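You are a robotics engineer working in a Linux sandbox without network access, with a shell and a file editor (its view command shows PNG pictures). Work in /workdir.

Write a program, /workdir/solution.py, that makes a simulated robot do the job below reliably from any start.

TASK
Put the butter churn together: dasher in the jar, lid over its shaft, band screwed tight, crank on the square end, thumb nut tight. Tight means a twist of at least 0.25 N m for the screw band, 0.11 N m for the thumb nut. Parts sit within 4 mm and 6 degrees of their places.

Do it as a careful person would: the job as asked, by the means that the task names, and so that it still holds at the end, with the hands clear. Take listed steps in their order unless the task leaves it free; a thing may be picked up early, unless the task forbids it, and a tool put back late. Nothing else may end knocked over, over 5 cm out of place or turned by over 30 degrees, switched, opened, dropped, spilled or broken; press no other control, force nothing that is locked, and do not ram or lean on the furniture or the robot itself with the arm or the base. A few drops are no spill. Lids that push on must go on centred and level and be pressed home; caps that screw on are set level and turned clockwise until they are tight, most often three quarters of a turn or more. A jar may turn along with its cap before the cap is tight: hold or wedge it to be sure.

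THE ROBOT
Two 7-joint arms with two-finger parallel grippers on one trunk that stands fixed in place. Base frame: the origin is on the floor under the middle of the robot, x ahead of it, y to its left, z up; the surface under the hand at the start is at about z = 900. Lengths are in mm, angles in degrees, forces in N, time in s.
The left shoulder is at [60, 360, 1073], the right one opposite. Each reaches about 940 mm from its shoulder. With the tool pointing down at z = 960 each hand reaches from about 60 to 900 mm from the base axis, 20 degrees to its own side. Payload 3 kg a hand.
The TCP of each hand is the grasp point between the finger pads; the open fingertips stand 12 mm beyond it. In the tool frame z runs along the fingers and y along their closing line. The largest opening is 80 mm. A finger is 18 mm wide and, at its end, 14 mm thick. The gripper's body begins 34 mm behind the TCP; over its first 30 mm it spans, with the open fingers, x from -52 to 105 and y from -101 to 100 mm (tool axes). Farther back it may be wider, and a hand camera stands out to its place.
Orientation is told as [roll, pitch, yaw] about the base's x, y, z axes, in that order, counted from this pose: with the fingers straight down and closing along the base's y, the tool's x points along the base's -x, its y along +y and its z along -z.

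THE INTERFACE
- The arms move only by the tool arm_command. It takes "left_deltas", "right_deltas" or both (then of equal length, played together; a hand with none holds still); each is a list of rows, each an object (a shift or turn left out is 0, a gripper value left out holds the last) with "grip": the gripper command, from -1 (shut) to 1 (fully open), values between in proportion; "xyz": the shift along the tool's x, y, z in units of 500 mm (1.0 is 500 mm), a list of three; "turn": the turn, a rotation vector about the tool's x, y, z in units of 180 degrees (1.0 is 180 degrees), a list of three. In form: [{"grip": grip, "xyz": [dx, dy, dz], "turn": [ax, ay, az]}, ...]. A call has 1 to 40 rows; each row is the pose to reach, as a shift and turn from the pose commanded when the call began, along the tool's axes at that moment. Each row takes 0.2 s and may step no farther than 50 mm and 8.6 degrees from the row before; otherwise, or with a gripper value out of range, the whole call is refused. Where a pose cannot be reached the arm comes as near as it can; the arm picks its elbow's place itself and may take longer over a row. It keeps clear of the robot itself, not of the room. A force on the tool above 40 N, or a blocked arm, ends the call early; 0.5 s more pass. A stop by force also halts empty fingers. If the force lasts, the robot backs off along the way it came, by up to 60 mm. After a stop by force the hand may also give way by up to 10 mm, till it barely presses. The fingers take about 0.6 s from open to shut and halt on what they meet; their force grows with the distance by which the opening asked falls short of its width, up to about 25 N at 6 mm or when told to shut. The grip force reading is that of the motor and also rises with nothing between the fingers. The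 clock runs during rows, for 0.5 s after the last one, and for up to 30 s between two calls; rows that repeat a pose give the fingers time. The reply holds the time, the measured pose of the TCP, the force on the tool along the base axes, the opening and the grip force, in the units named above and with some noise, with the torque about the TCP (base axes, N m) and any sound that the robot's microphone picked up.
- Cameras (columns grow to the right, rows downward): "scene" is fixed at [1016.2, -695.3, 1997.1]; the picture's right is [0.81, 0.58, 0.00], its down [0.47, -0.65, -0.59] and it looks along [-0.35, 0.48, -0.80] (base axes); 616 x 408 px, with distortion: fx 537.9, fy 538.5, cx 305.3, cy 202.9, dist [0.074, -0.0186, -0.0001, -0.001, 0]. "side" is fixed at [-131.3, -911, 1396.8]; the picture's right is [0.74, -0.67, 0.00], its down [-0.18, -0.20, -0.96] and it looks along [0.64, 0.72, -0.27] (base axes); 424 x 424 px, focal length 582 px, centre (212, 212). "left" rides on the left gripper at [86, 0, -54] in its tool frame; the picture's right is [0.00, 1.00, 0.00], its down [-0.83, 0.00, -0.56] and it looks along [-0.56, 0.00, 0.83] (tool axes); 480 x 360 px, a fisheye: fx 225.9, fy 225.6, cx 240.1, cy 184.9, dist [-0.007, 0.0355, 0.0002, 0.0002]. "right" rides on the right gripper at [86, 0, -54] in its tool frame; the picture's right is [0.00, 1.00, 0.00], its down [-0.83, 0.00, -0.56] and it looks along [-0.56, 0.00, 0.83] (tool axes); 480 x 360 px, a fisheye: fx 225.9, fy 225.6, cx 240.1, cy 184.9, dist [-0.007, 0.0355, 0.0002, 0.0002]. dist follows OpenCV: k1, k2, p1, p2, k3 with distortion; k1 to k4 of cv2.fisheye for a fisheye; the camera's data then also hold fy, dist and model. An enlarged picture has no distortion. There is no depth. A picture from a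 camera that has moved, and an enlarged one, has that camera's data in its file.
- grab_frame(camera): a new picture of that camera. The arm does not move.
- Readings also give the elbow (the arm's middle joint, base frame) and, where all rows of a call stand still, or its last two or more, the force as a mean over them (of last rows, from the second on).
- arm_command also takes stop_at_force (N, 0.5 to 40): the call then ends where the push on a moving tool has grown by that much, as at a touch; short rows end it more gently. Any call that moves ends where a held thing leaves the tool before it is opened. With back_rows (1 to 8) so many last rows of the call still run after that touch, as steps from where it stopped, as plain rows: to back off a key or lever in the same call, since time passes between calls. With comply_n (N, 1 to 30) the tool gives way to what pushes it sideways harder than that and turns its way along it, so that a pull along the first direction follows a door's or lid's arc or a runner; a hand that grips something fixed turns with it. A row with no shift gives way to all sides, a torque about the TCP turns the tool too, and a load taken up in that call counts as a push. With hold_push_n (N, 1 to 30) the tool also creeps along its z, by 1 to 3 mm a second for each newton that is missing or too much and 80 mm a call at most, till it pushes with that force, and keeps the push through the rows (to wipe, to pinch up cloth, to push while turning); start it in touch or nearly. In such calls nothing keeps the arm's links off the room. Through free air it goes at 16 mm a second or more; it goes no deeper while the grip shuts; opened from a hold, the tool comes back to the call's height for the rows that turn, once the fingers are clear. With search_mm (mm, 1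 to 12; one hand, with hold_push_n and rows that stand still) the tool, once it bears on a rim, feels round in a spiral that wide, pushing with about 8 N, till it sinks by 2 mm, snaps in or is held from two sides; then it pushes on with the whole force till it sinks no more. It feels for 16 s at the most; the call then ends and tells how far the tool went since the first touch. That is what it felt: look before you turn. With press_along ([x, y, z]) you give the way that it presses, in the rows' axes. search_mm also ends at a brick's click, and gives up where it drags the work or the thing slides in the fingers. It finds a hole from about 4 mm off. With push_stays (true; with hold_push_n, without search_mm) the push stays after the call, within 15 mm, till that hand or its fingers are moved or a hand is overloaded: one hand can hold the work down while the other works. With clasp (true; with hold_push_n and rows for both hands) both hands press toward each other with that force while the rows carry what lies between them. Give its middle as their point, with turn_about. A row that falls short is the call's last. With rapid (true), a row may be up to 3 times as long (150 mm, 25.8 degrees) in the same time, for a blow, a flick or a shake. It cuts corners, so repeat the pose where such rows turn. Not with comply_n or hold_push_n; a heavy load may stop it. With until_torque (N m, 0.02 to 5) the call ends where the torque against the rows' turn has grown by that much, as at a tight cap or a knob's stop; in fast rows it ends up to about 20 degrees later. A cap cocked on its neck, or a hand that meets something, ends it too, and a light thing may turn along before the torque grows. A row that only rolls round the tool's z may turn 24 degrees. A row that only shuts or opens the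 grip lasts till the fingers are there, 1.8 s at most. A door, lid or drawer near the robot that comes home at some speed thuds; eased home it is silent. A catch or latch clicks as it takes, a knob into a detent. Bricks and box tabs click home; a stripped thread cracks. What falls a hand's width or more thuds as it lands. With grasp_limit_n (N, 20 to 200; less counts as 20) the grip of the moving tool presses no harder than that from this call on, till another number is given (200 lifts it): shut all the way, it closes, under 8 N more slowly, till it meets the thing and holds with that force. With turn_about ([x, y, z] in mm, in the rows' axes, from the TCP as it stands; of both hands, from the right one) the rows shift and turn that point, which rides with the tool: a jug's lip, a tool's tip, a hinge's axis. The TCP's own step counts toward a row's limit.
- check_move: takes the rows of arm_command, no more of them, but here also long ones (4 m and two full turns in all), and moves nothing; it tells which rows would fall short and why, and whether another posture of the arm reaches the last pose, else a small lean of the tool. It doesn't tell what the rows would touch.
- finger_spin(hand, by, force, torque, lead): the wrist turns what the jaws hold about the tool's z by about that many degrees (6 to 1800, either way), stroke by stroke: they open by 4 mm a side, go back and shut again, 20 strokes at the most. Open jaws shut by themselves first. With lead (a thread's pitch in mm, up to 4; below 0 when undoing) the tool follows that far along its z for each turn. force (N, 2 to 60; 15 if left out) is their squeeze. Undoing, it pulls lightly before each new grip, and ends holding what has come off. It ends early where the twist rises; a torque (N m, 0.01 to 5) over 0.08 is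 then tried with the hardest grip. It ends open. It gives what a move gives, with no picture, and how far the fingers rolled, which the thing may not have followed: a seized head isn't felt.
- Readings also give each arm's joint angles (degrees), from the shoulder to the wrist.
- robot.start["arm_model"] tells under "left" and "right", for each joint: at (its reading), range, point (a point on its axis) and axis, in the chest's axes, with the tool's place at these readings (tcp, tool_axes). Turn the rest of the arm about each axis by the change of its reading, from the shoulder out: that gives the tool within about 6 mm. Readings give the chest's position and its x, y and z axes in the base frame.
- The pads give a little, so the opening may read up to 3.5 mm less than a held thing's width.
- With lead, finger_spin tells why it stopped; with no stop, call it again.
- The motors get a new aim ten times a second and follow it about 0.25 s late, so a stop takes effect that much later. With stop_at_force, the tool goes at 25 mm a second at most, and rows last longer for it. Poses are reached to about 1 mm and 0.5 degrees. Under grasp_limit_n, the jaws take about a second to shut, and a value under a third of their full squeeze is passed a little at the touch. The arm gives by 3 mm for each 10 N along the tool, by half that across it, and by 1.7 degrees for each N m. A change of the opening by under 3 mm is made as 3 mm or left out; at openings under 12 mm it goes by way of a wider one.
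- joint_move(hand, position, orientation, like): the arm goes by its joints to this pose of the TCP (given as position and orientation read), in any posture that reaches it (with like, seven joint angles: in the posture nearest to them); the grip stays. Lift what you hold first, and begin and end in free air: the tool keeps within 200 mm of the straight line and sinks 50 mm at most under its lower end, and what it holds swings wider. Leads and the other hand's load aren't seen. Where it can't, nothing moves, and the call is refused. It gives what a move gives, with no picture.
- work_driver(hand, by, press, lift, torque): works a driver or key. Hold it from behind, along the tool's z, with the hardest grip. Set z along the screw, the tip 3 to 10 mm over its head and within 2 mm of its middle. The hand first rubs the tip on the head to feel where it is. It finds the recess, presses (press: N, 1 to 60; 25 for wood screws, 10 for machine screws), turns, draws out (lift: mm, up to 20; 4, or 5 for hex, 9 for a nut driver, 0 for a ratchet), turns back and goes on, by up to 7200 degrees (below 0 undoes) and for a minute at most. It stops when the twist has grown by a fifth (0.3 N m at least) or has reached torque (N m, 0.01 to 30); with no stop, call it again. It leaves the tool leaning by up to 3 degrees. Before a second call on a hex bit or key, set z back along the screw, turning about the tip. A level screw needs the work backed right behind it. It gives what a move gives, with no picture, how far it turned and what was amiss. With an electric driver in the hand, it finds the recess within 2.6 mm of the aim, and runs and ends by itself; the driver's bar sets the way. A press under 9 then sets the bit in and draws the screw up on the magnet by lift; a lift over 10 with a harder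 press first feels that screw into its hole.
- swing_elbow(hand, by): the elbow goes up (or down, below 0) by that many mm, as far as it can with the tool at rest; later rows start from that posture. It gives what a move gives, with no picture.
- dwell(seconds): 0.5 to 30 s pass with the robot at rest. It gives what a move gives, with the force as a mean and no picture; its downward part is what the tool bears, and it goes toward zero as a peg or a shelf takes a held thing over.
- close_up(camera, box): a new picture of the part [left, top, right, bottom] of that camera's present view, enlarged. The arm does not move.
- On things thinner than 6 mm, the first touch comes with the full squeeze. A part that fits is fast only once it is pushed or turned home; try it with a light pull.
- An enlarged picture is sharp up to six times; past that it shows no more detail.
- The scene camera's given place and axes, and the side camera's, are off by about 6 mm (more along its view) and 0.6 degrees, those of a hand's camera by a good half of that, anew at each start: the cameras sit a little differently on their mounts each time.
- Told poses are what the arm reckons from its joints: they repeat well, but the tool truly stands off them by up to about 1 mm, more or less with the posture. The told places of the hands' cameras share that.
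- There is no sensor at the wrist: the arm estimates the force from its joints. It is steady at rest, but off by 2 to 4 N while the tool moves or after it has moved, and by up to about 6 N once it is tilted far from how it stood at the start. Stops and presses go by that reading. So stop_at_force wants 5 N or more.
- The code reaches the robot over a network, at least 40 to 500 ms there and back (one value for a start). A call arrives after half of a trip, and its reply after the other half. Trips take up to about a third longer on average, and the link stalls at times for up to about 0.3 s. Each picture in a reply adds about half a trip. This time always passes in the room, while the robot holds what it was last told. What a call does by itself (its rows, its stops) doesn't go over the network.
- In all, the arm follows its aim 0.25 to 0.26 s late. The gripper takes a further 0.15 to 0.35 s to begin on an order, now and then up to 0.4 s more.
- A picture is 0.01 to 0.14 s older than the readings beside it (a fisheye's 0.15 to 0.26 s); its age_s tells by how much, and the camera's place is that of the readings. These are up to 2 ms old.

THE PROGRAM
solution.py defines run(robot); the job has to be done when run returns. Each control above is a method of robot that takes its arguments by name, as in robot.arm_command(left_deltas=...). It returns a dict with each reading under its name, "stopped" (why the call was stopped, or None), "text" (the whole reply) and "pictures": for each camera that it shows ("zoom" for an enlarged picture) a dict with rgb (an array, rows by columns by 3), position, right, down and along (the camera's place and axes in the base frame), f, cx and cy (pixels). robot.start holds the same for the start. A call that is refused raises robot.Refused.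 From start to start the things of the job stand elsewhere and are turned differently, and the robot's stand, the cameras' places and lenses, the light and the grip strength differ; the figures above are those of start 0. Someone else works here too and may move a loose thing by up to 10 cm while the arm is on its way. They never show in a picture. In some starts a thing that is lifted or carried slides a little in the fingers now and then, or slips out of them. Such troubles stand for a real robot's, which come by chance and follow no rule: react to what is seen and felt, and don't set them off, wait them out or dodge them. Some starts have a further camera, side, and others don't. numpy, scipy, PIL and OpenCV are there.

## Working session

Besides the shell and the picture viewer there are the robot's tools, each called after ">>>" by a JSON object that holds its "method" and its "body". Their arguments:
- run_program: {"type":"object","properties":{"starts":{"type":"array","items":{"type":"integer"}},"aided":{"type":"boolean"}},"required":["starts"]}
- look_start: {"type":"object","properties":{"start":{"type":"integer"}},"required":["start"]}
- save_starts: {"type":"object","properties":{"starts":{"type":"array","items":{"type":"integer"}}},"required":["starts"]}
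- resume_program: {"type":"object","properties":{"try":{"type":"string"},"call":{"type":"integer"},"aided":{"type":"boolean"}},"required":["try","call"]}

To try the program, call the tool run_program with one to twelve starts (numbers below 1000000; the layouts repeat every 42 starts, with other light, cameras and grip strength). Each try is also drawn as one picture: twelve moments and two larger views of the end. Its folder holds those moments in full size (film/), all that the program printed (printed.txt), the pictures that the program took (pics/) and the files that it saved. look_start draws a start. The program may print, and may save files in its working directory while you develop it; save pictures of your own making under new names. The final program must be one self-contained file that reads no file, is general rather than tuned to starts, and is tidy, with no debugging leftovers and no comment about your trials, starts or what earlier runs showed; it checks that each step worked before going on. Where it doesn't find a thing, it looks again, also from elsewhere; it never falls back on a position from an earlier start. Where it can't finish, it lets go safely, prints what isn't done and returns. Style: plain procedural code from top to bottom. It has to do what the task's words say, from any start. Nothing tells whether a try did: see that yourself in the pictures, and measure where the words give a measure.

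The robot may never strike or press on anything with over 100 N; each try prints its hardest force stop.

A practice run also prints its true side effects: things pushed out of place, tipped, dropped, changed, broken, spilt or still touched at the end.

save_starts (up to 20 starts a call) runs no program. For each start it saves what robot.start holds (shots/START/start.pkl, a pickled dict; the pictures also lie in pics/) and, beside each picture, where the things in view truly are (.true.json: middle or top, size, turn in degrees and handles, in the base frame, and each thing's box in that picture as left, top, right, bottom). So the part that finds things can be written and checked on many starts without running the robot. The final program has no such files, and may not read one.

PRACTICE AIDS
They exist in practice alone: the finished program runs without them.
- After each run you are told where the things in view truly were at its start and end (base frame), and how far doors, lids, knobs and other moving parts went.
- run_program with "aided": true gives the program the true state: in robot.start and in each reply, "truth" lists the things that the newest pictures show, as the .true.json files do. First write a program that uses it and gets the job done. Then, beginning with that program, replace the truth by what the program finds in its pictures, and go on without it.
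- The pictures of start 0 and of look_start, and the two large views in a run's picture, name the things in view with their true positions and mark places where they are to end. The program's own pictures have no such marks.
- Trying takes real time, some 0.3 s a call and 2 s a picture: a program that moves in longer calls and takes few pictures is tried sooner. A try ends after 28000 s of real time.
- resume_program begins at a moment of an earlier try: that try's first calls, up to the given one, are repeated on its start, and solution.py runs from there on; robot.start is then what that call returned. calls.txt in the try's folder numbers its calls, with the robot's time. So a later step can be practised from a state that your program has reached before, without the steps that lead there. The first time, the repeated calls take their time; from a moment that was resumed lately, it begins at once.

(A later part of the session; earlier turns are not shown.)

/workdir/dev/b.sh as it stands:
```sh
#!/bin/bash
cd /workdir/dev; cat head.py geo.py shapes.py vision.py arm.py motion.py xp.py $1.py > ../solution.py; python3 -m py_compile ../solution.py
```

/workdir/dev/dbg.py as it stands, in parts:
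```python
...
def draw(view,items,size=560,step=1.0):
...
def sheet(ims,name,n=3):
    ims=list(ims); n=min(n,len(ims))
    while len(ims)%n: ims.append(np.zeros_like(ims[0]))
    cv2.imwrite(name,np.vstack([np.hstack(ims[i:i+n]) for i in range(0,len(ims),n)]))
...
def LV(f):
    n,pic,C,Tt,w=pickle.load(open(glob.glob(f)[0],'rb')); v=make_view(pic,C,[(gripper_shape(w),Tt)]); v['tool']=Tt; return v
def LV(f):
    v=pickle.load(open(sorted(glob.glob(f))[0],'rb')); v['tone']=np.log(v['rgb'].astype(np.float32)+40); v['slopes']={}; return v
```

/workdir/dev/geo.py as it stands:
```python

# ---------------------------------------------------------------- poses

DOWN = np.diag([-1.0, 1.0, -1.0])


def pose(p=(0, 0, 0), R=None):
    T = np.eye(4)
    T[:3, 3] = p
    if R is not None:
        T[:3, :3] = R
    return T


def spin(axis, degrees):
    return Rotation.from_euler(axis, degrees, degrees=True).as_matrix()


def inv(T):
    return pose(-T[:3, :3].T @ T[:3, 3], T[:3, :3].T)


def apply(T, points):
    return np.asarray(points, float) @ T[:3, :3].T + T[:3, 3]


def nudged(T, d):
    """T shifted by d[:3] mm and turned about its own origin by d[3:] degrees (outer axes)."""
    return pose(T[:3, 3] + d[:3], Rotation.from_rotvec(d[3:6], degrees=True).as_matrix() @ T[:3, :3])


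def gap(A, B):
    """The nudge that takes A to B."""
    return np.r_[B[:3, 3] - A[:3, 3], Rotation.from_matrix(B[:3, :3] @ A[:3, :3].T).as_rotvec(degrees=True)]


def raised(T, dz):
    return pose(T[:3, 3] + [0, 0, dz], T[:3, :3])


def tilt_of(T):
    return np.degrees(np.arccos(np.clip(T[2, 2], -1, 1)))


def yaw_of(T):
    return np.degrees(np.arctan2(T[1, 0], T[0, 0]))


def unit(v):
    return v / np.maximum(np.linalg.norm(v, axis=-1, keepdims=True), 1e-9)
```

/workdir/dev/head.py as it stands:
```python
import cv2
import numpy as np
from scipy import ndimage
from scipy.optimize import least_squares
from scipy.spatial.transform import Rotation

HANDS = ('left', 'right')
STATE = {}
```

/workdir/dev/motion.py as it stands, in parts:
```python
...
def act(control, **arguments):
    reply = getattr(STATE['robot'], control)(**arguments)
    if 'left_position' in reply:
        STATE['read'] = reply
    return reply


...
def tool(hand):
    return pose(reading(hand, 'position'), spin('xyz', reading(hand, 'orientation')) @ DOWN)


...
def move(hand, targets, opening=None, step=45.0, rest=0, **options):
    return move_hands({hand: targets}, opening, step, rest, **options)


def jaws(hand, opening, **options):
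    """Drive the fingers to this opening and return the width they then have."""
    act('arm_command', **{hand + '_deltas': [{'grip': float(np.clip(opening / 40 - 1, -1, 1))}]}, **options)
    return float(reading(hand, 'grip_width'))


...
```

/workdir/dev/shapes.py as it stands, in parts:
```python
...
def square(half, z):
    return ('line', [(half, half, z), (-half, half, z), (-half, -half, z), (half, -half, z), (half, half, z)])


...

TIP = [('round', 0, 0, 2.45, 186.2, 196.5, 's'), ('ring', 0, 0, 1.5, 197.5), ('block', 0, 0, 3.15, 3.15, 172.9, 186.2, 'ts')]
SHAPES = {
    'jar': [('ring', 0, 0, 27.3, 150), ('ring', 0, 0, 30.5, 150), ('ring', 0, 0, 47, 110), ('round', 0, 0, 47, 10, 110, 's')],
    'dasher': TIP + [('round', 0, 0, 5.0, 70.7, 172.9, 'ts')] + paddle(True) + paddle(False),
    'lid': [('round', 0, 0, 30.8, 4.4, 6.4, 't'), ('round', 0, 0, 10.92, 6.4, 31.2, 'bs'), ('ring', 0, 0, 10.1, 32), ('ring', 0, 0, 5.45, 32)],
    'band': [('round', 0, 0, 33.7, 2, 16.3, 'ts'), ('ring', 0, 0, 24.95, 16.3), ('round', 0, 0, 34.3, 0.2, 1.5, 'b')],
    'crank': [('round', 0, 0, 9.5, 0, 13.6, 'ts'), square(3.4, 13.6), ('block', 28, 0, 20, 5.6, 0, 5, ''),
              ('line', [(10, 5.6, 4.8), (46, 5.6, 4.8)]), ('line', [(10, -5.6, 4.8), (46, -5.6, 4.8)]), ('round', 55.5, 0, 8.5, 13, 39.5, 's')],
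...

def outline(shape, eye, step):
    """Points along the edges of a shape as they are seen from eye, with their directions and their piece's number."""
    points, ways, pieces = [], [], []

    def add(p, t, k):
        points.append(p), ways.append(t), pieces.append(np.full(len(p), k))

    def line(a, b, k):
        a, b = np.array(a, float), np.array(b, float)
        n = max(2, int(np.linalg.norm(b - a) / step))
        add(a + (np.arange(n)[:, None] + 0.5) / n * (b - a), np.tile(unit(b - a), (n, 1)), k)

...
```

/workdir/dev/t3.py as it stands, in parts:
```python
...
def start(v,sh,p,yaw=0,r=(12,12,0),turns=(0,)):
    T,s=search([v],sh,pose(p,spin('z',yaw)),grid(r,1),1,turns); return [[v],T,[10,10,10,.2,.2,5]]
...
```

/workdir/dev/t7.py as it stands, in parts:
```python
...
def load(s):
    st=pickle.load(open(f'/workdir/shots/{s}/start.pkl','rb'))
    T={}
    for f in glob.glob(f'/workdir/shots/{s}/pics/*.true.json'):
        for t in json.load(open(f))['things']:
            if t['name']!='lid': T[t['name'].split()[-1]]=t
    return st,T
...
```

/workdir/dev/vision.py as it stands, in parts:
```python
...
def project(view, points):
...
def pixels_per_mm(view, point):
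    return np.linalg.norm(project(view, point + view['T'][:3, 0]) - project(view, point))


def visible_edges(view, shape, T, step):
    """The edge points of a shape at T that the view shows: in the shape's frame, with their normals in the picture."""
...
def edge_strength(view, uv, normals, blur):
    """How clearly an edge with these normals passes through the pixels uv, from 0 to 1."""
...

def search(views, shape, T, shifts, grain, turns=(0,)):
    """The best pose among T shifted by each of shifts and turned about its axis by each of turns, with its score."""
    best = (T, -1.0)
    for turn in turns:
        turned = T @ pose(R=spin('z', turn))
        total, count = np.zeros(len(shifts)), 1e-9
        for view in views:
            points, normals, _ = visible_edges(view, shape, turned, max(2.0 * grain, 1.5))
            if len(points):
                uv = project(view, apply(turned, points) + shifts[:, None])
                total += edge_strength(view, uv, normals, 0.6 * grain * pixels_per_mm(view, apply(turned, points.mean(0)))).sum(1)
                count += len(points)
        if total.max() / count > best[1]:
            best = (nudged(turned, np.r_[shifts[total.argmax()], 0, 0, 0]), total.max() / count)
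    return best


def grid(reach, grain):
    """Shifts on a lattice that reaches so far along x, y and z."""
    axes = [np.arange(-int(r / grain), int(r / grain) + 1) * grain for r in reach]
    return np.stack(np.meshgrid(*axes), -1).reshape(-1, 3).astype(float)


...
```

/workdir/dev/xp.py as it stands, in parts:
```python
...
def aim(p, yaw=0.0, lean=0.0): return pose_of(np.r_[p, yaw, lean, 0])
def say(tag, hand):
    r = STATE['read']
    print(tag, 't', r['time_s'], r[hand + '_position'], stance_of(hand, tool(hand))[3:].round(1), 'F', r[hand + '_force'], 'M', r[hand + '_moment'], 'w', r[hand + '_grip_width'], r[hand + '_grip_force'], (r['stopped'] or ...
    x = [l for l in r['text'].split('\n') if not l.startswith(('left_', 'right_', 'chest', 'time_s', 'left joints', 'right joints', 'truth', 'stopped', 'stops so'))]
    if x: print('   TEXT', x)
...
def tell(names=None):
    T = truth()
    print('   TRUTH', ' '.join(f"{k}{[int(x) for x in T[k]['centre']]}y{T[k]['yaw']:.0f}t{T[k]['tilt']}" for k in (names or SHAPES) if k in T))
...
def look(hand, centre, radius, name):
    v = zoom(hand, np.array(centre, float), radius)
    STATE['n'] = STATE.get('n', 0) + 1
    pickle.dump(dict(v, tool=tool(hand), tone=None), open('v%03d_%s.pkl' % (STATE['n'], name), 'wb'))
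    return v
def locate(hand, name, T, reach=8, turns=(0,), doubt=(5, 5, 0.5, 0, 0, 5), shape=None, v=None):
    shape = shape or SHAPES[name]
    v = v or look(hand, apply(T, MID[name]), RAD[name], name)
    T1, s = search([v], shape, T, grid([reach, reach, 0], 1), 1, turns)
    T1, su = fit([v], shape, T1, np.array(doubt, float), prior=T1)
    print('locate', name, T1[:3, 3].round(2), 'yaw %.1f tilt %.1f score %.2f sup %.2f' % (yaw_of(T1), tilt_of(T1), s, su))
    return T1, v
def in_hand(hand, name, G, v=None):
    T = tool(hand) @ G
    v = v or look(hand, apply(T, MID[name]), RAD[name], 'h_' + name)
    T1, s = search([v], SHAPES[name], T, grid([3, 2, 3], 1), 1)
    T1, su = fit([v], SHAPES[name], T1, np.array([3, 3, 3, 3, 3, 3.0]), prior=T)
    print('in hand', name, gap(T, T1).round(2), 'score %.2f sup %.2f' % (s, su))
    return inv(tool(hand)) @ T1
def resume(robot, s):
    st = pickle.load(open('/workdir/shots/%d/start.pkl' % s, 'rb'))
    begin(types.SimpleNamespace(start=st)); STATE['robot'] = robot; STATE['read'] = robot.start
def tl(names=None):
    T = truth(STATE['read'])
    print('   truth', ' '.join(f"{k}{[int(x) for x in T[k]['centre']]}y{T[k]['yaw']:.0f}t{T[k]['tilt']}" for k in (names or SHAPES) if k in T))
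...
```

View /workdir/v/a.png

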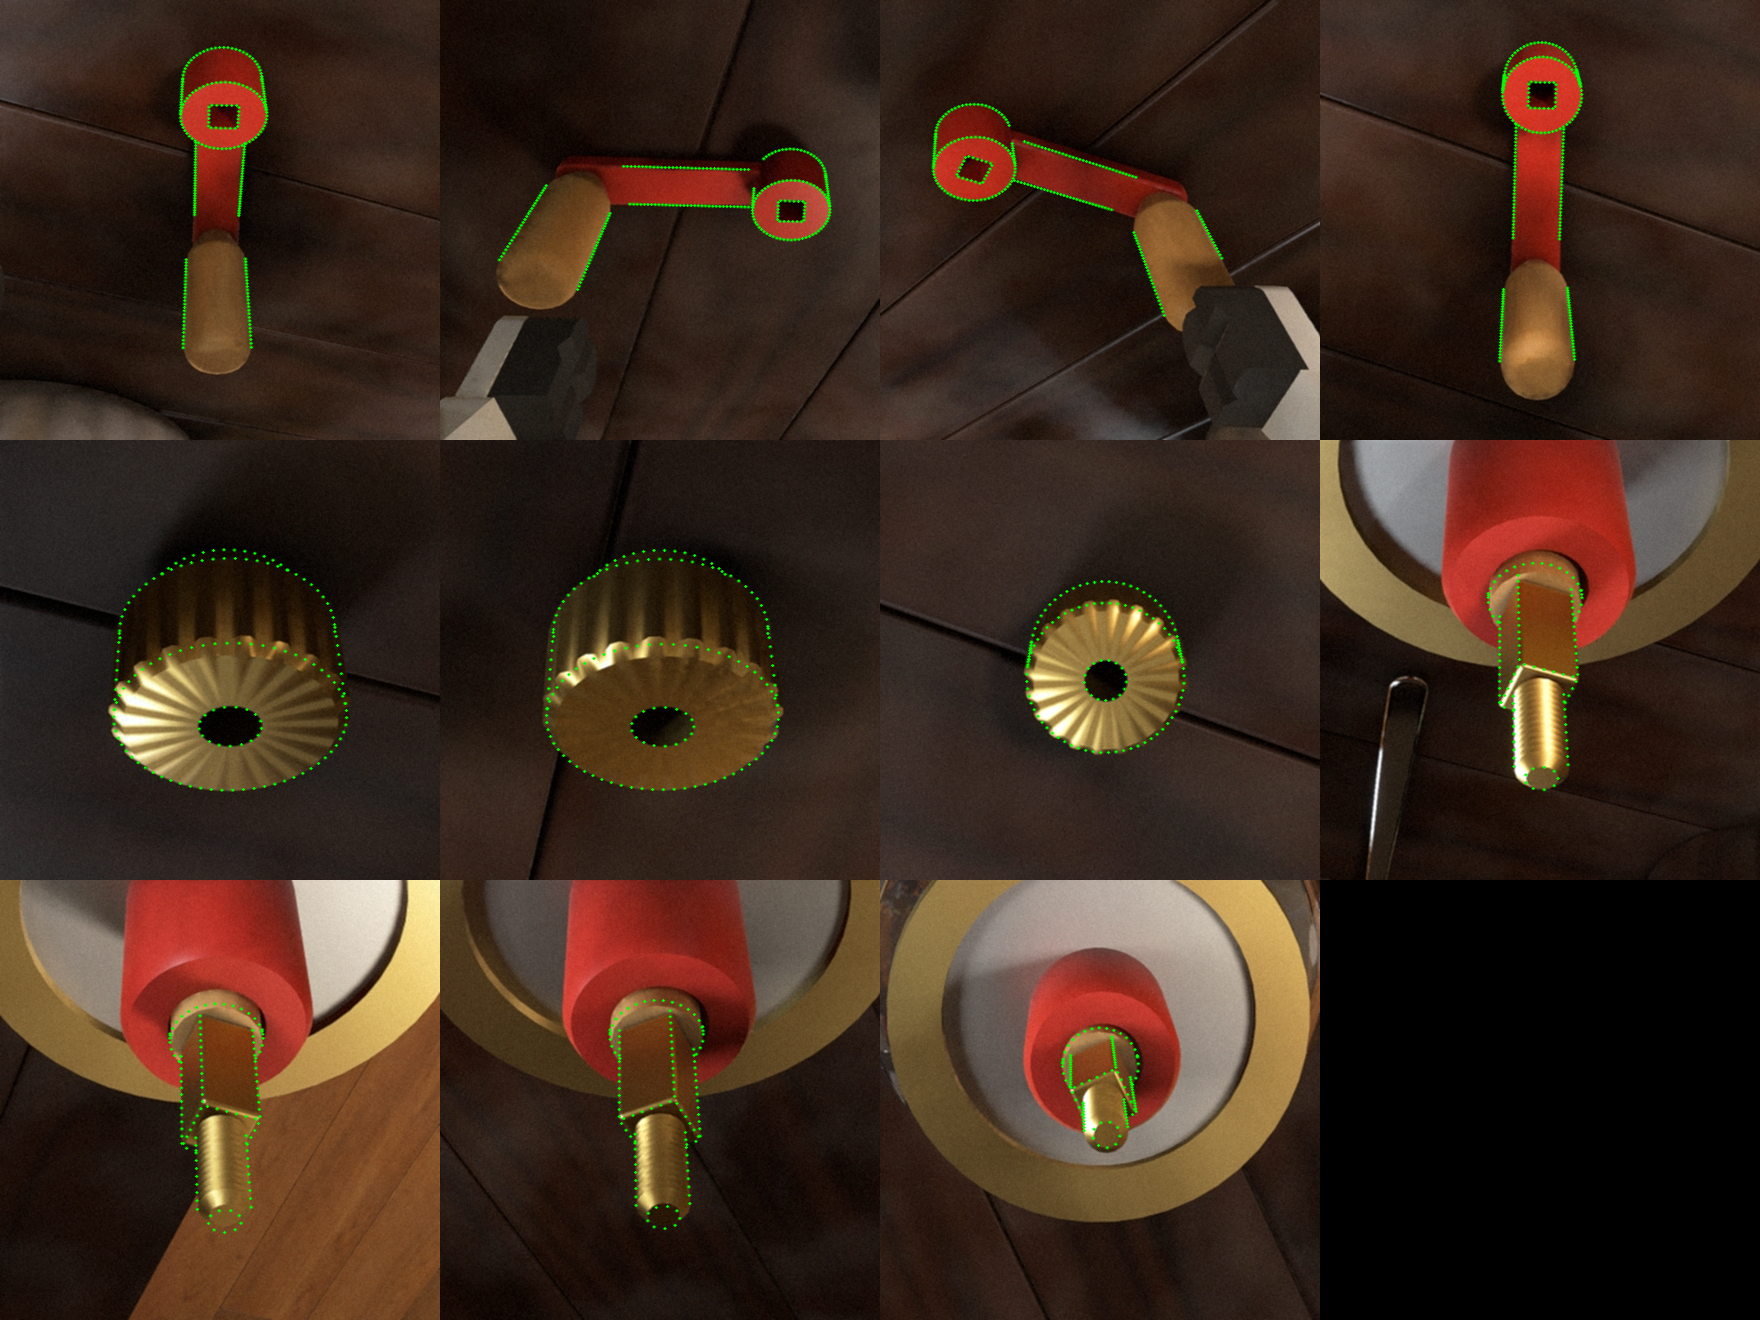

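```bash
cd /workdir/dev; python3 - <<'EOF'
s=open('shapes.py').read()
a=s.index("    'crank': ["); b=s.index("}\n\n\ndef outline")
s=s[:a]+"""    'crank': [('round', 0, 0, 10.0, 0, 14.2, 'tbs'), square(3.42, 14.2), ('block', 28, 0, 20, 6.3, 0, 5.1, ''),
              ('line', [(11, 6.3, 5.1), (45, 6.3, 5.1)]), ('line', [(11, -6.3, 5.1), (45, -6.3, 5.1)]), ('round', 55.3, 0, 8.55, 12, 39, 's')],
    'nut': [('round', 0, 0, 10.35, 3.7, 13.4, 'tbs'), ('ring', 0, 0, 2.77, 14), ('round', 0, 0, 7.6, 0, 3.7, 'b')],
"""+s[b:]
s=s.replace("('round', 0, 0, 2.45, 186.2, 196.5, 's'), ('ring', 0, 0, 1.5, 197.5), ('block', 0, 0, 3.15, 3.15, 172.9, 186.2, 'ts')","('round', 0, 0, 2.5, 186.2, 196.5, 's'), ('ring', 0, 0, 1.5, 197.5), ('block', 0, 0, 3.07, 3.07, 172.5, 186.2, 'ts')").replace("5.0, 70.7, 172.9, 'ts'","5.05, 70.7, 172.2, 'ts'")
open('shapes.py','w').write(s)
EOF
tail -3 ../runs/018_start20/calls.txt | cut -c1-200; cat > e17.py <<'EOF'
def run(robot):
    resume(robot, 20)
    STATE['mounts'] = pickle.load(open('/workdir/runs/018_start20/mount.pkl', 'rb'))
    h = 'right'; act('grab_frame', camera='scene')
    C = pose([580.4, -322, 901], spin('z', 19))
    g = aim(C[:3, 3] + [0, 0, 15], yaw_of(C))
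    move(h, [raised(tool(h), 40), raised(g, 270), raised(g, 35)], 45, rest=1)
    C, v = locate(h, 'crank', C, doubt=(5, 5, 3, 0, 0, 5))
    g = aim(C[:3, 3] + [0, 0, 15], yaw_of(C))
    move(h, g, step=15); jaws(h, 0); say('gripped', h)
    G = inv(tool(h)) @ C
    D = pose([540, 23, 907.5], spin('z', 0))
    goal = pose(apply(D, [0, 0, 172.4]), D[:3, :3]) @ inv(G)
    move(h, [raised(g, 250), raised(goal, 45)], rest=1)
    v = look(h, apply(D, [0, 0, 205]), 36, 'both')
    G = in_hand(h, 'crank', G, v)
    shape = TIP + [('round', 0, 0, 5.1, 170.5, 172, 'ts'), ('ring', 0, 0, 10.1, 169.9)]
    v['blockers'].append((SHAPES['crank'], tool(h) @ G))
    D, v = locate(h, 'dasher', D, 4, turns=range(-45, 45, 6), doubt=(3, 3, 3, 0, 0, 10), shape=TIP, v=v)
    tl(['dasher', 'crank'])
    goal = pose(apply(D, [0, 0, 172.4]), D[:3, :3]) @ inv(G)
    move(h, raised(goal, 36), rest=1)
    v = look(h, apply(D, [0, 0, 200]), 30, 'both')
    G = in_hand(h, 'crank', G, v); v['blockers'].append((SHAPES['crank'], tool(h) @ G))
    D, v = locate(h, 'dasher', D, 2, doubt=(3, 3, 3, 0, 0, 10), shape=TIP, v=v)
    goal = pose(apply(D, [0, 0, 172.4]), D[:3, :3]) @ inv(G)
    move(h, [raised(goal, 29), raised(goal, -3)], step=2, stop_at_force=6, rest=1); say('seat', h); print('left', gap(goal, tool(h)))
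    tl(['dasher', 'crank']); look(h, apply(D, [0, 0, 185]), 30, 'crank_on')
    pickle.dump((D, G, goal), open('state.pkl', 'wb'))
EOF
./b.sh e17
```

```text
281 423.0 s arm_command
282 423.1 s close_up
283 423.2 s grab_frame
```

>>> {"method": "resume_program", "body": {"try": "018_start20", "call": 283, "aided": true}}

```text
start 20: the program ran to its end; ended at 438 s after 11 calls; force stops 1, the hardest at 40 N; side effects: none; picture: runs/019_start20/film.png
truly, at the start (base frame, mm): churn jar middle [537.0, 13.0, 975.0], turned 52.0 degrees; wooden dasher middle [661.0, 24.0, 999.0], turned 143.0 degrees; churn lid middle [550.0, 129.0, 916.0], turned -97.0 degrees; crank middle [606.0, -314.0, 921.0], turned 20.0 degrees; screw band middle [547.0, -232.0, 908.0], turned 21.0 degrees; thumb nut middle [527.0, -127.0, 907.0], turned 67.0 degrees; measuring cup middle [820.0, 190.0, 926.0], turned -15.0 degrees; sponge middle [800.0, 360.0, 916.0]; mesh strainer middle [770.0, -291.0, 1018.0], turned -38.0 degrees; spoon middle [810.0, 70.0, 909.0], turned 10.0 degrees; lid middle [980.0, 90.0, 1031.0], turned -55.0 degrees; mixing bowl middle [811.0, -324.0, 974.0], turned -90.0 degrees; heavy cream carton middle [980.0, 90.0, 966.0], turned -55.0 degrees; top drawer middle [695.0, 125.0, 778.0], slid to 0.0 (shut 0.0, open 465.0); raisin dish middle [980.0, 210.0, 923.0], turned -90.0 degrees; salt shaker middle [766.0, -444.0, 935.0], turned -90.0 degrees
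truly, at the end (base frame, mm): churn jar middle [540.0, 23.0, 975.0], turned -179.0 degrees; wooden dasher middle [540.0, 23.0, 1006.0], turned -90.0 degrees; churn lid middle [540.0, 23.0, 1061.0], turned 122.0 degrees; crank middle [538.0, -365.0, 909.0], turned 32.0 degrees; screw band middle [540.0, 23.0, 1046.0], turned 77.0 degrees; thumb nut middle [527.0, -127.0, 907.0], turned 67.0 degrees; measuring cup middle [820.0, 190.0, 926.0], turned -15.0 degrees; spoon middle [810.0, 70.0, 909.0], turned 10.0 degrees; top drawer middle [695.0, 125.0, 778.0], slid to 0.0 (shut 0.0, open 465.0); mesh strainer middle [779.0, -308.0, 1018.0], turned -34.0 degrees
truly, parts that move: top drawer slides from 0 (shut) to 465 (open) mm: 0 at the start, 0 to 0 on the way, 0 at the end; second drawer slides from 0 (shut) to 465 (open) mm: 0 at the start, 0 to 0 on the way, 0 at the end; left pantry cupboard door turns from 0 (shut) to 108 (open) degrees: 0 at the start, 0 to 0 on the way, 0 at the end
locate crank [ 579.45 -321.97  901.75] yaw 18.6 tilt 0.0 score 0.90 sup 0.96
gripped t 430.6 [579.4, -322.1, 916.6] [18.7  0.1  0. ] F [0.6, 0.8, 2.1] M [0.07, -0.02, 0.08] w 18.2 43.0 
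in hand crank [-3. -2. -3.  0.  0.  0.] score 0.00 sup 0.00
locate dasher [536.   19.  907.5] yaw -45.0 tilt 0.0 score 0.00 sup 0.00
   truth dasher[540, 23, 1006]y-90t0 crank[538, -365, 909]y32t90
in hand crank [ 0.87  0.78 -0.51 -0.73 -0.41  0.  ] score 0.35 sup 0.44
locate dasher [538.45  21.66 907.92] yaw -44.5 tilt 0.0 score 0.22 sup 0.30
seat t 438.2 [540.3, 18.9, 1117.0] [-44.4  -0.7   0.5] F [1.3, 0.8, 3.1] M [-0.08, 0.09, 0.14] w 0.0 32.1 stopped in row 12 (right hand): the force on the tool changed by as much as was asked; the commanded pose now 
left [-0.42  0.05 18.38  0.19 -0.2   0.04]
   truth dasher[540, 23, 1006]y-90t0 crank[538, -365, 909]y32t90
```

```bash
cd /workdir/dev; tail -12 ../runs/019_start20/calls.txt | cut -c1-300; cat > t13.py <<'EOF'
exec(open('/workdir/dev/dbg.py').read())
F=sorted(glob.glob('/workdir/runs/%s/v*.pkl'%sys.argv[1]))
n=int(sys.argv[2]) if len(sys.argv)>2 else 4
for f in F: print(f.split('/')[-1], LV(f)['tool'][:3,3])
sheet([draw(LV(f),[],1600//n) for f in F],'/workdir/v/a.png',n)
EOF
python3 t13.py 019_start20
```

```text
283 423.2 s grab_frame
284 423.4 s grab_frame
285 427.4 s arm_command
286 427.5 s close_up
287 428.9 s arm_command
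288 430.6 s arm_command
289 432.1 s arm_command
290 432.2 s close_up
291 434.8 s arm_command
292 435.0 s close_up
293 438.2 s arm_command
294 438.3 s close_up
v001_crank.pkl [ 581.9 -322.6  951.4]
v002_both.pkl [ 579.9 -321.3 1087.1]
v003_both.pkl [ 539.1   17.6 1133.6]
v004_crank_on.pkl [ 540.3   18.9 1117. ]
```

View /workdir/runs/019_start20/film.png

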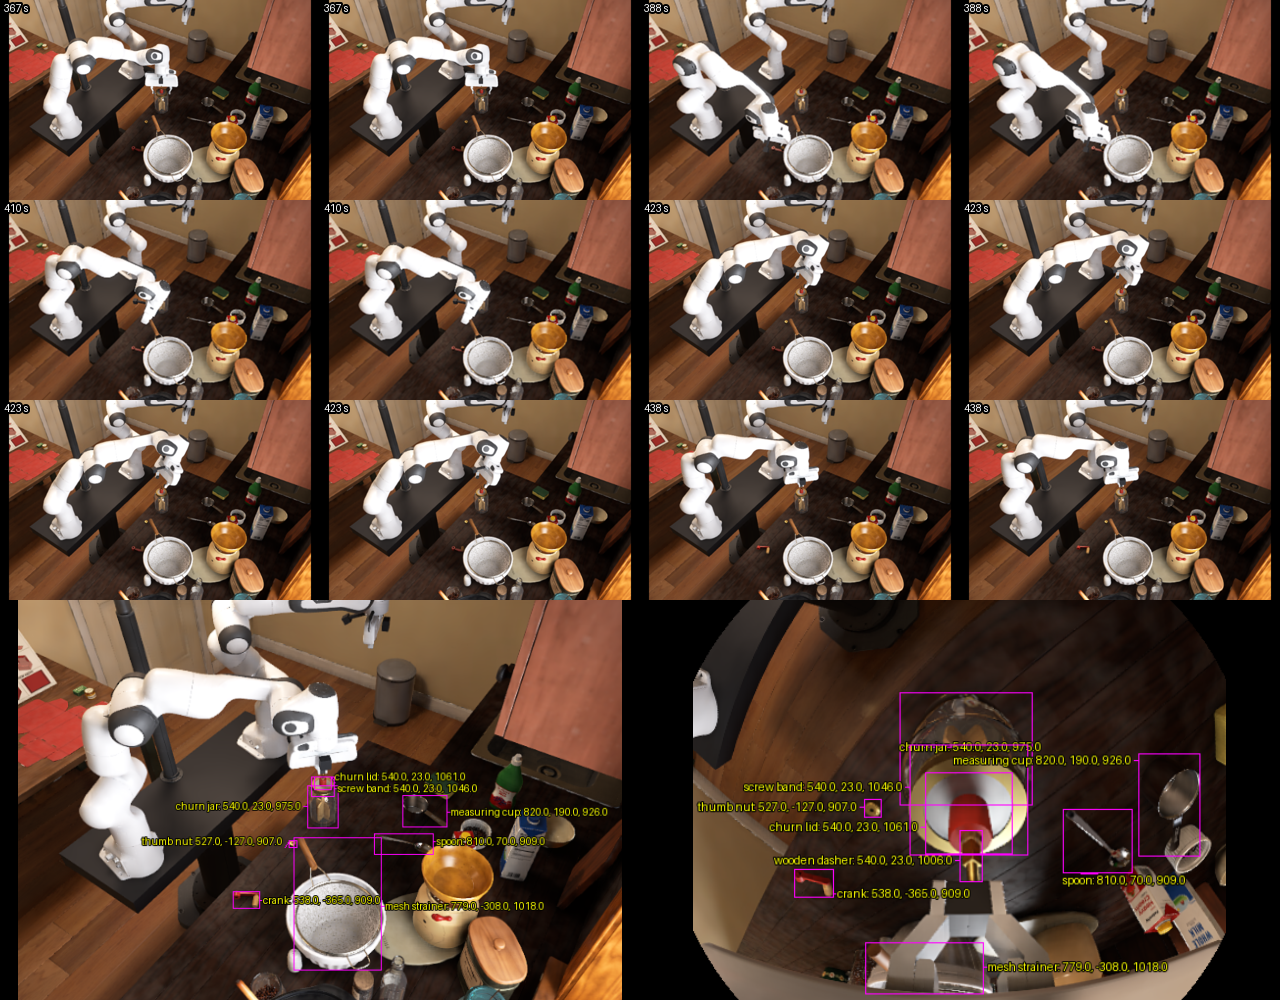

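```bash
cd /workdir/dev; cat > e18.py <<'EOF'
def run(robot):
    resume(robot, 20)
    STATE['mounts'] = pickle.load(open('/workdir/runs/018_start20/mount.pkl', 'rb'))
    h = 'right'; act('grab_frame', camera='scene')
    C = pose([579.45, -321.97, 901.75], spin('z', 18.6))
    g = tool(h); G = inv(g) @ C
    for dz in (0, 10, 40, 90, 140, 190, 250):
        ok = move(h, raised(g, dz), step=20, rest=1); say('up', h); tl(['crank'])
        if not ok: print(STATE['read']['stopped']); break
        in_hand(h, 'crank', G)
EOF
./b.sh e18
```

```text
(no output)
```

>>> {"method": "resume_program", "body": {"try": "019_start20", "call": 288, "aided": true}}

```text
start 20: the program ran to its end; ended at 442 s after 15 calls; force stops 0; side effects: churn crank is still touched; picture: runs/020_start20/film.png
truly, at the start (base frame, mm): churn jar middle [537.0, 13.0, 975.0], turned 52.0 degrees; wooden dasher middle [661.0, 24.0, 999.0], turned 143.0 degrees; churn lid middle [550.0, 129.0, 916.0], turned -97.0 degrees; crank middle [606.0, -314.0, 921.0], turned 20.0 degrees; screw band middle [547.0, -232.0, 908.0], turned 21.0 degrees; thumb nut middle [527.0, -127.0, 907.0], turned 67.0 degrees; measuring cup middle [820.0, 190.0, 926.0], turned -15.0 degrees; sponge middle [800.0, 360.0, 916.0]; mesh strainer middle [770.0, -291.0, 1018.0], turned -38.0 degrees; spoon middle [810.0, 70.0, 909.0], turned 10.0 degrees; lid middle [980.0, 90.0, 1031.0], turned -55.0 degrees; mixing bowl middle [811.0, -324.0, 974.0], turned -90.0 degrees; heavy cream carton middle [980.0, 90.0, 966.0], turned -55.0 degrees; top drawer middle [695.0, 125.0, 778.0], slid to 0.0 (shut 0.0, open 465.0); raisin dish middle [980.0, 210.0, 923.0], turned -90.0 degrees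; salt shaker middle [766.0, -444.0, 935.0], turned -90.0 degrees
truly, at the end (base frame, mm): churn jar middle [540.0, 23.0, 975.0], turned -179.0 degrees; wooden dasher middle [540.0, 23.0, 1006.0], turned -90.0 degrees; churn lid middle [540.0, 23.0, 1061.0], turned 122.0 degrees; crank middle [606.0, -313.0, 1171.0], turned 18.0 degrees; screw band middle [540.0, 23.0, 1046.0], turned 77.0 degrees; thumb nut middle [527.0, -127.0, 907.0], turned 67.0 degrees; mesh strainer middle [779.0, -308.0, 1018.0], turned -34.0 degrees; mixing bowl middle [817.0, -334.0, 974.0], turned -86.0 degrees; salt shaker middle [766.0, -444.0, 935.0], turned -90.0 degrees; cinnamon sugar jar middle [794.0, -580.0, 981.0], turned -90.0 degrees; cork stopper middle [947.0, -411.0, 974.0], turned -60.0 degrees; spice jar middle [947.0, -411.0, 937.0], turned -60.0 degrees
truly, parts that move: top drawer slides from 0 (shut) to 465 (open) mm: 0 at the start, 0 to 0 on the way, 0 at the end; left pantry cupboard door turns from 0 (shut) to 108 (open) degrees: 0 at the start, 0 to 0 on the way, 0 at the end
up t 431.8 [579.4, -322.1, 916.8] [18.7  0.1  0. ] F [0.6, 0.7, 2.0] M [0.07, -0.02, 0.08] w 18.2 43.0 
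   truth crank[606, -313, 921]y18t0
in hand crank [ 0.35  0.46 -0.52  0.64 -0.05 -0.44] score 0.68 sup 0.90
up t 433.1 [580.0, -321.8, 926.8] [18.7 -0.   0. ] F [-0.1, 2.9, 0.5] M [-0.28, -0.03, -0.06] w 18.2 42.7 
   truth crank[607, -313, 931]y18t0
in hand crank [ 0.55 -0.17 -0.39 -1.   -0.26 -0.73] score 0.70 sup 0.88
up t 434.5 [579.7, -322.0, 957.0] [18.7 -0.   0. ] F [0.7, 1.2, -0.4] M [0.0, 0.21, 0.05] w 18.2 43.0 
   truth crank[607, -313, 961]y18t0
in hand crank [ 0.66  0.02 -0.58 -0.78 -0.42 -0.82] score 0.72 sup 0.91
up t 436.1 [579.5, -321.9, 1007.2] [18.7 -0.   0. ] F [-0.6, 1.3, 1.8] M [-0.17, -0.03, 0.01] w 18.2 43.0 
   truth crank[606, -313, 1012]y18t0
in hand crank [ 0.34  0.05 -0.3  -0.19 -0.4  -0.72] score 0.80 sup 0.87
up t 437.8 [579.2, -322.0, 1057.1] [18.7 -0.   0. ] F [1.4, 1.3, 1.2] M [-0.03, 0.17, 0.0] w 18.2 43.1 
   truth crank[606, -313, 1061]y18t0
in hand crank [ 0.53  0.21 -0.5   0.37 -0.23 -0.72] score 0.72 sup 0.92
up t 439.4 [579.0, -321.4, 1106.6] [18.7 -0.   0. ] F [-0.3, 1.8, 0.9] M [-0.07, -0.02, 0.03] w 18.2 43.3 
   truth crank[606, -313, 1111]y18t0
in hand crank [ 0.91 -0.14 -0.87  0.24 -0.16 -0.73] score 0.75 sup 0.91
up t 441.3 [579.0, -321.8, 1166.8] [18.7 -0.   0. ] F [0.8, 0.7, 0.2] M [-0.03, 0.23, 0.02] w 18.2 42.5 
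   truth crank[606, -313, 1171]y18t0
in hand crank [ 0.84  0.22 -1.07 -0.08 -0.28 -0.78] score 0.75 sup 0.92
```

```bash
cd /workdir/dev; cat > e18.py <<'EOF'
def run(robot):
    resume(robot, 20)
    h = 'right'
    print(robot.start['stopped']); print(robot.start['text'][-900:])
    for k in range(3):
        act('grab_frame', camera='scene'); tl(['crank']); say('after', h)
        act('dwell', seconds=0.5)
EOF
./b.sh e18
```

```text
(no output)
```

>>> {"method": "resume_program", "body": {"try": "019_start20", "call": 289, "aided": true}}

```text
start 20: the program ran to its end; ended at 438 s after 6 calls; force stops 0; side effects: churn crank is still touched; picture: runs/021_start20/film.png
truly, at the start (base frame, mm): churn jar middle [537.0, 13.0, 975.0], turned 52.0 degrees; wooden dasher middle [661.0, 24.0, 999.0], turned 143.0 degrees; churn lid middle [550.0, 129.0, 916.0], turned -97.0 degrees; crank middle [606.0, -314.0, 921.0], turned 20.0 degrees; screw band middle [547.0, -232.0, 908.0], turned 21.0 degrees; thumb nut middle [527.0, -127.0, 907.0], turned 67.0 degrees; measuring cup middle [820.0, 190.0, 926.0], turned -15.0 degrees; sponge middle [800.0, 360.0, 916.0]; mesh strainer middle [770.0, -291.0, 1018.0], turned -38.0 degrees; spoon middle [810.0, 70.0, 909.0], turned 10.0 degrees; lid middle [980.0, 90.0, 1031.0], turned -55.0 degrees; mixing bowl middle [811.0, -324.0, 974.0], turned -90.0 degrees; heavy cream carton middle [980.0, 90.0, 966.0], turned -55.0 degrees; top drawer middle [695.0, 125.0, 778.0], slid to 0.0 (shut 0.0, open 465.0); raisin dish middle [980.0, 210.0, 923.0], turned -90.0 degrees; salt shaker middle [766.0, -444.0, 935.0], turned -90.0 degrees
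truly, at the end (base frame, mm): churn jar middle [540.0, 23.0, 975.0], turned -179.0 degrees; wooden dasher middle [540.0, 23.0, 1006.0], turned -90.0 degrees; churn lid middle [540.0, 23.0, 1061.0], turned 122.0 degrees; crank middle [570.0, 24.0, 1140.0], turned 0.0 degrees; screw band middle [540.0, 23.0, 1046.0], turned 77.0 degrees; thumb nut middle [527.0, -127.0, 907.0], turned 67.0 degrees; measuring cup middle [820.0, 190.0, 926.0], turned -15.0 degrees; spoon middle [810.0, 70.0, 909.0], turned 10.0 degrees; top drawer middle [695.0, 125.0, 778.0], slid to 0.0 (shut 0.0, open 465.0); mesh strainer middle [779.0, -308.0, 1018.0], turned -34.0 degrees
truly, parts that move: top drawer slides from 0 (shut) to 465 (open) mm: 0 at the start, 0 to 0 on the way, 0 at the end; left pantry cupboard door turns from 0 (shut) to 108 (open) degrees: 0 at the start, 0 to 0 on the way, 0 at the end
None
time_s: 434.4
left_position: [400.0, 540.1, 1250.1]
left_orientation: [-0.1, -0.1, 19.9]
left_force: [0.7, -2.1, 0.1]
left_moment: [0.43, 0.17, 0.04]
left_grip_width: 40.2
left_grip_force: 0.1
left_joint angles: [105.0, 38.6, -147.8, 121.5, 19.6, 92.4, -28.0]
left_elbow: [65.1, 211.0, 1364.1]
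right_position: [540.5, 24.1, 1138.9]
right_orientation: [0.0, -0.2, 0.1]
right_force: [-0.4, 1.2, 0.9]
right_moment: [-0.07, 0.14, 0.03]
right_grip_width: 18.2
right_grip_force: 43.1
right_joint angles: [20.3, 10.2, 20.0, 96.1, -3.8, 74.1, 41.0]
right_elbow: [174.1, -287.1, 1370.0]
right joints allow a turn about the tool's z of: [80.0, -250.0]
chest position: [-0.1, 0.1, 1073.2]
chest axes: [[1.0, 0.0001, 0.0], [-0.0001, 1.0, 0.0], [0.0, 0.0, 1.0]]
stops so far: 2, the hardest at 40 N
   truth crank[570, 24, 1140]y0t6
after t 434.4 [540.5, 24.1, 1138.9] [ 0.1  0.2 -0. ] F [-0.4, 1.2, 0.9] M [-0.07, 0.14, 0.03] w 18.2 43.1 
   truth crank[570, 24, 1140]y0t6
after t 435.6 [540.6, 23.8, 1138.9] [ 0.1  0.2 -0. ] F [-0.4, 1.3, 0.9] M [-0.07, 0.13, 0.03] w 18.2 42.8 
   truth crank[570, 24, 1140]y0t6
after t 436.9 [540.6, 23.8, 1138.9] [ 0.1  0.2 -0. ] F [-0.4, 1.3, 0.9] M [-0.08, 0.14, 0.02] w 18.2 43.0
```

```bash
cd /workdir/dev; python3 - <<'EOF'
s=open('vision.py').read()
a=s.index("def search("); b=s.index("def grid(")
s=s[:a]+'''def search(views, shape, poses, shifts, grain):
    """The best of the poses, each shifted by each of shifts, with its score."""
    best = (None, -1.0)
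    for T in np.reshape(poses, (-1, 4, 4)):
        total, count = np.zeros(len(shifts)), 1e-9
        for view in views:
            points, normals, _ = visible_edges(view, shape, T, max(2.0 * grain, 1.5))
            if len(points):
                uv = project(view, apply(T, points) + shifts[:, None])
                total += edge_strength(view, uv, normals, 0.6 * grain * pixels_per_mm(view, apply(T, points.mean(0)))).sum(1)
                count += len(points)
        if total.max() / count > best[1]:
            best = (nudged(T, np.r_[shifts[total.argmax()], 0, 0, 0]), total.max() / count)
    return best


'''+s[b:]
open('vision.py','w').write(s)
s=open('xp.py').read()
s=s.replace("search([v], shape, T, grid([reach, reach, 0], 1), 1, turns)","search([v], shape, [T @ pose(R=spin('z', a)) for a in turns], grid([reach, reach, 0], 1), 1)")
s=s.replace("T1, s = search([v], SHAPES[name], T, grid([3, 2, 3], 1), 1)","T1, s = search([v], SHAPES[name], [tool(hand) @ pose(R=spin('y', a)) @ G for a in range(-12, 13, 3)], grid([6, 1, 6], 1) @ tool(hand)[:3, :3].T, 1)")
s=s.replace("np.array([3, 3, 3, 3, 3, 3.0]), prior=T)","np.array([3, 3, 3, 3, 3, 3.0]), prior=T1)")
open('xp.py','w').write(s)
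EOF
tail -1 ../runs/021_start20/calls.txt; cat > e19.py <<'EOF'
def run(robot):
    resume(robot, 20)
    STATE['mounts'] = pickle.load(open('/workdir/runs/018_start20/mount.pkl', 'rb'))
    h = 'right'; act('grab_frame', camera='scene')
    G = inv(aim([0, 0, 15]))
    D = pose([540, 23, 907.5], spin('z', 0))
    for dz in (40, 36):
        v = look(h, apply(D, [0, 0, 205]), 40, 'both')
        G = in_hand(h, 'crank', G, v)
        v['blockers'].append((SHAPES['crank'], tool(h) @ G))
        D, v = locate(h, 'dasher', D, 4, turns=range(-45, 45, 6) if dz == 40 else (0,), doubt=(3, 3, 3, 0, 0, 10), shape=TIP, v=v)
        goal = pose(apply(D, [0, 0, 172.4]), D[:3, :3]) @ inv(G)
        if dz == 40: move(h, raised(goal, dz), rest=1); tl(['dasher', 'crank'])
    move(h, [raised(goal, 29), raised(goal, -3)], step=2, stop_at_force=6, rest=1); say('seat', h); print('left', gap(goal, tool(h)))
    tl(['dasher', 'crank']); look(h, apply(D, [0, 0, 185]), 30, 'crank_on')
    pickle.dump((D, G, goal), open('state.pkl', 'wb'))
EOF
./b.sh e19
```

```text
295 438.2 s dwell
```

>>> {"method": "resume_program", "body": {"try": "021_start20", "call": 295, "aided": true}}

```text
start 20: the program ran to its end; ended at 446 s after 6 calls; force stops 0; side effects: churn crank is still touched; picture: runs/022_start20/film.png
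truly, at the start (base frame, mm): churn jar middle [537.0, 13.0, 975.0], turned 52.0 degrees; wooden dasher middle [661.0, 24.0, 999.0], turned 143.0 degrees; churn lid middle [550.0, 129.0, 916.0], turned -97.0 degrees; crank middle [606.0, -314.0, 921.0], turned 20.0 degrees; screw band middle [547.0, -232.0, 908.0], turned 21.0 degrees; thumb nut middle [527.0, -127.0, 907.0], turned 67.0 degrees; measuring cup middle [820.0, 190.0, 926.0], turned -15.0 degrees; sponge middle [800.0, 360.0, 916.0]; mesh strainer middle [770.0, -291.0, 1018.0], turned -38.0 degrees; spoon middle [810.0, 70.0, 909.0], turned 10.0 degrees; lid middle [980.0, 90.0, 1031.0], turned -55.0 degrees; mixing bowl middle [811.0, -324.0, 974.0], turned -90.0 degrees; heavy cream carton middle [980.0, 90.0, 966.0], turned -55.0 degrees; top drawer middle [695.0, 125.0, 778.0], slid to 0.0 (shut 0.0, open 465.0); raisin dish middle [980.0, 210.0, 923.0], turned -90.0 degrees; salt shaker middle [766.0, -444.0, 935.0], turned -90.0 degrees
truly, at the end (base frame, mm): churn jar middle [540.0, 23.0, 975.0], turned -179.0 degrees; wooden dasher middle [540.0, 23.0, 1006.0], turned -90.0 degrees; churn lid middle [540.0, 23.0, 1061.0], turned 122.0 degrees; crank middle [567.0, 23.0, 1101.0], turned -1.0 degrees; screw band middle [540.0, 23.0, 1046.0], turned 77.0 degrees; thumb nut middle [527.0, -127.0, 907.0], turned 67.0 degrees; measuring cup middle [820.0, 190.0, 926.0], turned -15.0 degrees; spoon middle [810.0, 70.0, 909.0], turned 10.0 degrees; top drawer middle [695.0, 125.0, 778.0], slid to 0.0 (shut 0.0, open 465.0); mesh strainer middle [779.0, -308.0, 1018.0], turned -34.0 degrees
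truly, parts that move: top drawer slides from 0 (shut) to 465 (open) mm: 0 at the start, 0 to 0 on the way, 0 at the end; left pantry cupboard door turns from 0 (shut) to 108 (open) degrees: 0 at the start, 0 to 0 on the way, 0 at the end
in hand crank [ 1.29  0.06 -0.83  0.15 -0.34 -0.85] score 0.65 sup 0.91
locate dasher [539.4   22.72 909.06] yaw -1.6 tilt 0.0 score 0.58 sup 0.93
   truth dasher[540, 23, 1006]y-90t0 crank[566, 22, 1142]y-1t1
in hand crank [-0.17 -0.28 -0.1  -0.17  0.14 -0.05] score 0.71 sup 0.88
locate dasher [538.66  22.69 909.75] yaw -1.7 tilt 0.0 score 0.62 sup 0.92
seat t 445.5 [538.3, 23.2, 1096.9] [-0.7 -0.  -0.2] F [0.9, 0.5, 2.8] M [0.0, 0.1, 0.26] w 18.2 42.6 
left [ 0.7   0.28 -1.19 -0.23 -0.21  0.12]
   truth dasher[540, 23, 1006]y-90t0 crank[567, 23, 1101]y-1t0
```

```bash
cd /workdir/dev; tail -1 ../runs/022_start20/calls.txt; cat > e20.py <<'EOF'
def run(robot):
    resume(robot, 20)
    STATE['mounts'] = pickle.load(open('/workdir/runs/018_start20/mount.pkl', 'rb'))
    h = 'right'; act('grab_frame', camera='scene')
    jaws(h, 36); move(h, raised(tool(h), 65)); tl(['dasher', 'crank'])
    N = pose([527, -126.4, 901.2])
    g = aim(N[:3, 3] + [0, 0, 15], 0)
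    move(h, [aim([500, -126, 1165]), aim([500, -126, 980]), raised(g, 25)], 40, rest=1)
    N, v = locate(h, 'nut', N, 4, doubt=(5, 5, 3, 0, 0, 0))
    g = aim(N[:3, 3] + [0, 0, 14.5], 0)
    move(h, g, step=15); jaws(h, 0); say('gripped', h)
    G = inv(tool(h)) @ N
    D = pose([539.2, 22.7, 909.0], spin('z', 0))
    goal = pose(apply(D, [0, 0, 197.5])) @ inv(G)
    ok = move(h, [aim([500, -126, 980]), aim([500, -126, 1150]), raised(goal, 30), raised(goal, 12)], step=30, rest=1); say('carried', h)
    if not ok: return
    for k in range(2):
        v = look(h, apply(D, [0, 0, 203]), 28, 'both')
        G = in_hand(h, 'nut', G, v)
        v['blockers'].append((SHAPES['nut'], tool(h) @ G))
        D, v = locate(h, 'dasher', D, 3, doubt=(3, 3, 3, 0, 0, 3), shape=TIP[:2] + [('round', 0, 0, 10, 172.4, 186.6, 'ts'), square(3.42, 186.6)], v=v)
        goal = pose(apply(D, [0, 0, 197.5]), (tool(h) @ G)[:3, :3] * 0 + np.eye(3)) @ inv(G)
        if k == 0: move(h, raised(goal, 9), rest=1)
    move(h, [raised(goal, 3), raised(goal, -12)], step=1.5, stop_at_force=5); say('seat', h); print('left', gap(goal, tool(h)))
    tl(['dasher', 'crank', 'nut']); look(h, apply(D, [0, 0, 195]), 30, 'nut_on')
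    pickle.dump((D, G, goal), open('state.pkl', 'wb'))
EOF
./b.sh e20
```

```text
301 445.6 s close_up
```

>>> {"method": "resume_program", "body": {"try": "022_start20", "call": 301, "aided": true}}

```text
start 20: the program ran to its end; ended at 463 s after 13 calls; force stops 0; side effects: churn nut is still touched; picture: runs/023_start20/film.png
truly, at the start (base frame, mm): churn jar middle [537.0, 13.0, 975.0], turned 52.0 degrees; wooden dasher middle [661.0, 24.0, 999.0], turned 143.0 degrees; churn lid middle [550.0, 129.0, 916.0], turned -97.0 degrees; crank middle [606.0, -314.0, 921.0], turned 20.0 degrees; screw band middle [547.0, -232.0, 908.0], turned 21.0 degrees; thumb nut middle [527.0, -127.0, 907.0], turned 67.0 degrees; measuring cup middle [820.0, 190.0, 926.0], turned -15.0 degrees; sponge middle [800.0, 360.0, 916.0]; mesh strainer middle [770.0, -291.0, 1018.0], turned -38.0 degrees; spoon middle [810.0, 70.0, 909.0], turned 10.0 degrees; lid middle [980.0, 90.0, 1031.0], turned -55.0 degrees; mixing bowl middle [811.0, -324.0, 974.0], turned -90.0 degrees; heavy cream carton middle [980.0, 90.0, 966.0], turned -55.0 degrees; top drawer middle [695.0, 125.0, 778.0], slid to 0.0 (shut 0.0, open 465.0); raisin dish middle [980.0, 210.0, 923.0], turned -90.0 degrees; salt shaker middle [766.0, -444.0, 935.0], turned -90.0 degrees
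truly, at the end (base frame, mm): churn jar middle [540.0, 23.0, 975.0], turned -178.0 degrees; wooden dasher middle [538.0, 23.0, 1006.0], turned -92.0 degrees; churn lid middle [540.0, 23.0, 1061.0], turned 122.0 degrees; crank middle [570.0, 22.0, 1098.0], turned -2.0 degrees; screw band middle [540.0, 23.0, 1046.0], turned 77.0 degrees; thumb nut middle [541.0, 23.0, 1106.0], turned 67.0 degrees; measuring cup middle [820.0, 190.0, 926.0], turned -15.0 degrees; spoon middle [810.0, 70.0, 909.0], turned 10.0 degrees; top drawer middle [695.0, 125.0, 778.0], slid to 0.0 (shut 0.0, open 465.0); mesh strainer middle [779.0, -308.0, 1018.0], turned -34.0 degrees
truly, parts that move: top drawer slides from 0 (shut) to 465 (open) mm: 0 at the start, 0 to 0 on the way, 0 at the end; second drawer slides from 0 (shut) to 465 (open) mm: 0 at the start, 0 to 0 on the way, 0 at the end
   truth dasher[540, 23, 1006]y-92t0 crank[569, 22, 1098]y-2t7
locate nut [ 527.1 -126.2  901.2] yaw -0.0 tilt 0.0 score 0.71 sup 0.67
gripped t 453.5 [527.0, -126.2, 916.0] [-0.1 -0.  -0.1] F [-0.1, 0.7, 1.7] M [-0.05, -0.04, 0.11] w 18.5 43.1 
carried t 457.5 [539.8, 23.3, 1132.9] [-0.1 -0.  -0.1] F [-0.8, 1.8, 0.1] M [-0.07, -0.01, 0.21] w 18.5 43.4 
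in hand nut [ 0.73 -0.47 -0.34 -0.45 -2.38 -0.01] score 0.68 sup 0.75
locate dasher [541.2   22.36 909.64] yaw -0.6 tilt 0.0 score 0.56 sup 0.67
in hand nut [ 0.23  0.73 -0.36  0.39 -0.48 -0.  ] score 0.64 sup 0.74
locate dasher [540.94  22.84 909.94] yaw -0.4 tilt 0.0 score 0.58 sup 0.71
seat t 463.0 [541.0, 22.8, 1115.4] [ 0.  -2.9  0.1] F [0.7, 0.5, 2.0] M [0.12, 0.04, 0.11] w 18.5 42.3 stopped in row 15 (right hand): the force on the tool changed by as much as was asked; the commanded pose now 
left [ 0.36  0.24 -7.57  0.14  0.04  0.09]
   truth dasher[538, 23, 1006]y-92t1 crank[570, 22, 1098]y-2t8 nut[541, 23, 1106]y67t1
```

```bash
cd /workdir/dev; tail -1 ../runs/023_start20/calls.txt; cat > e21.py <<'EOF'
def run(robot):
    resume(robot, 20)
    STATE['mounts'] = pickle.load(open('/workdir/runs/018_start20/mount.pkl', 'rb'))
    h = 'right'; act('grab_frame', camera='scene')
    print(STATE['read']['text'][-400:])
    g = aim(tool(h)[:3, 3] + [-0.7, 0, 0.5], 0)
    move(h, g)
    for k in range(4):
        r = act('finger_spin', hand=h, by=360, lead=1.0, force=15); say('spin', h); tell(['jar', 'dasher', 'crank', 'nut'])
        look(h, [540, 23, 1100], 30, 'nut_on')
EOF
./b.sh e21
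```

```text
314 463.1 s close_up
```

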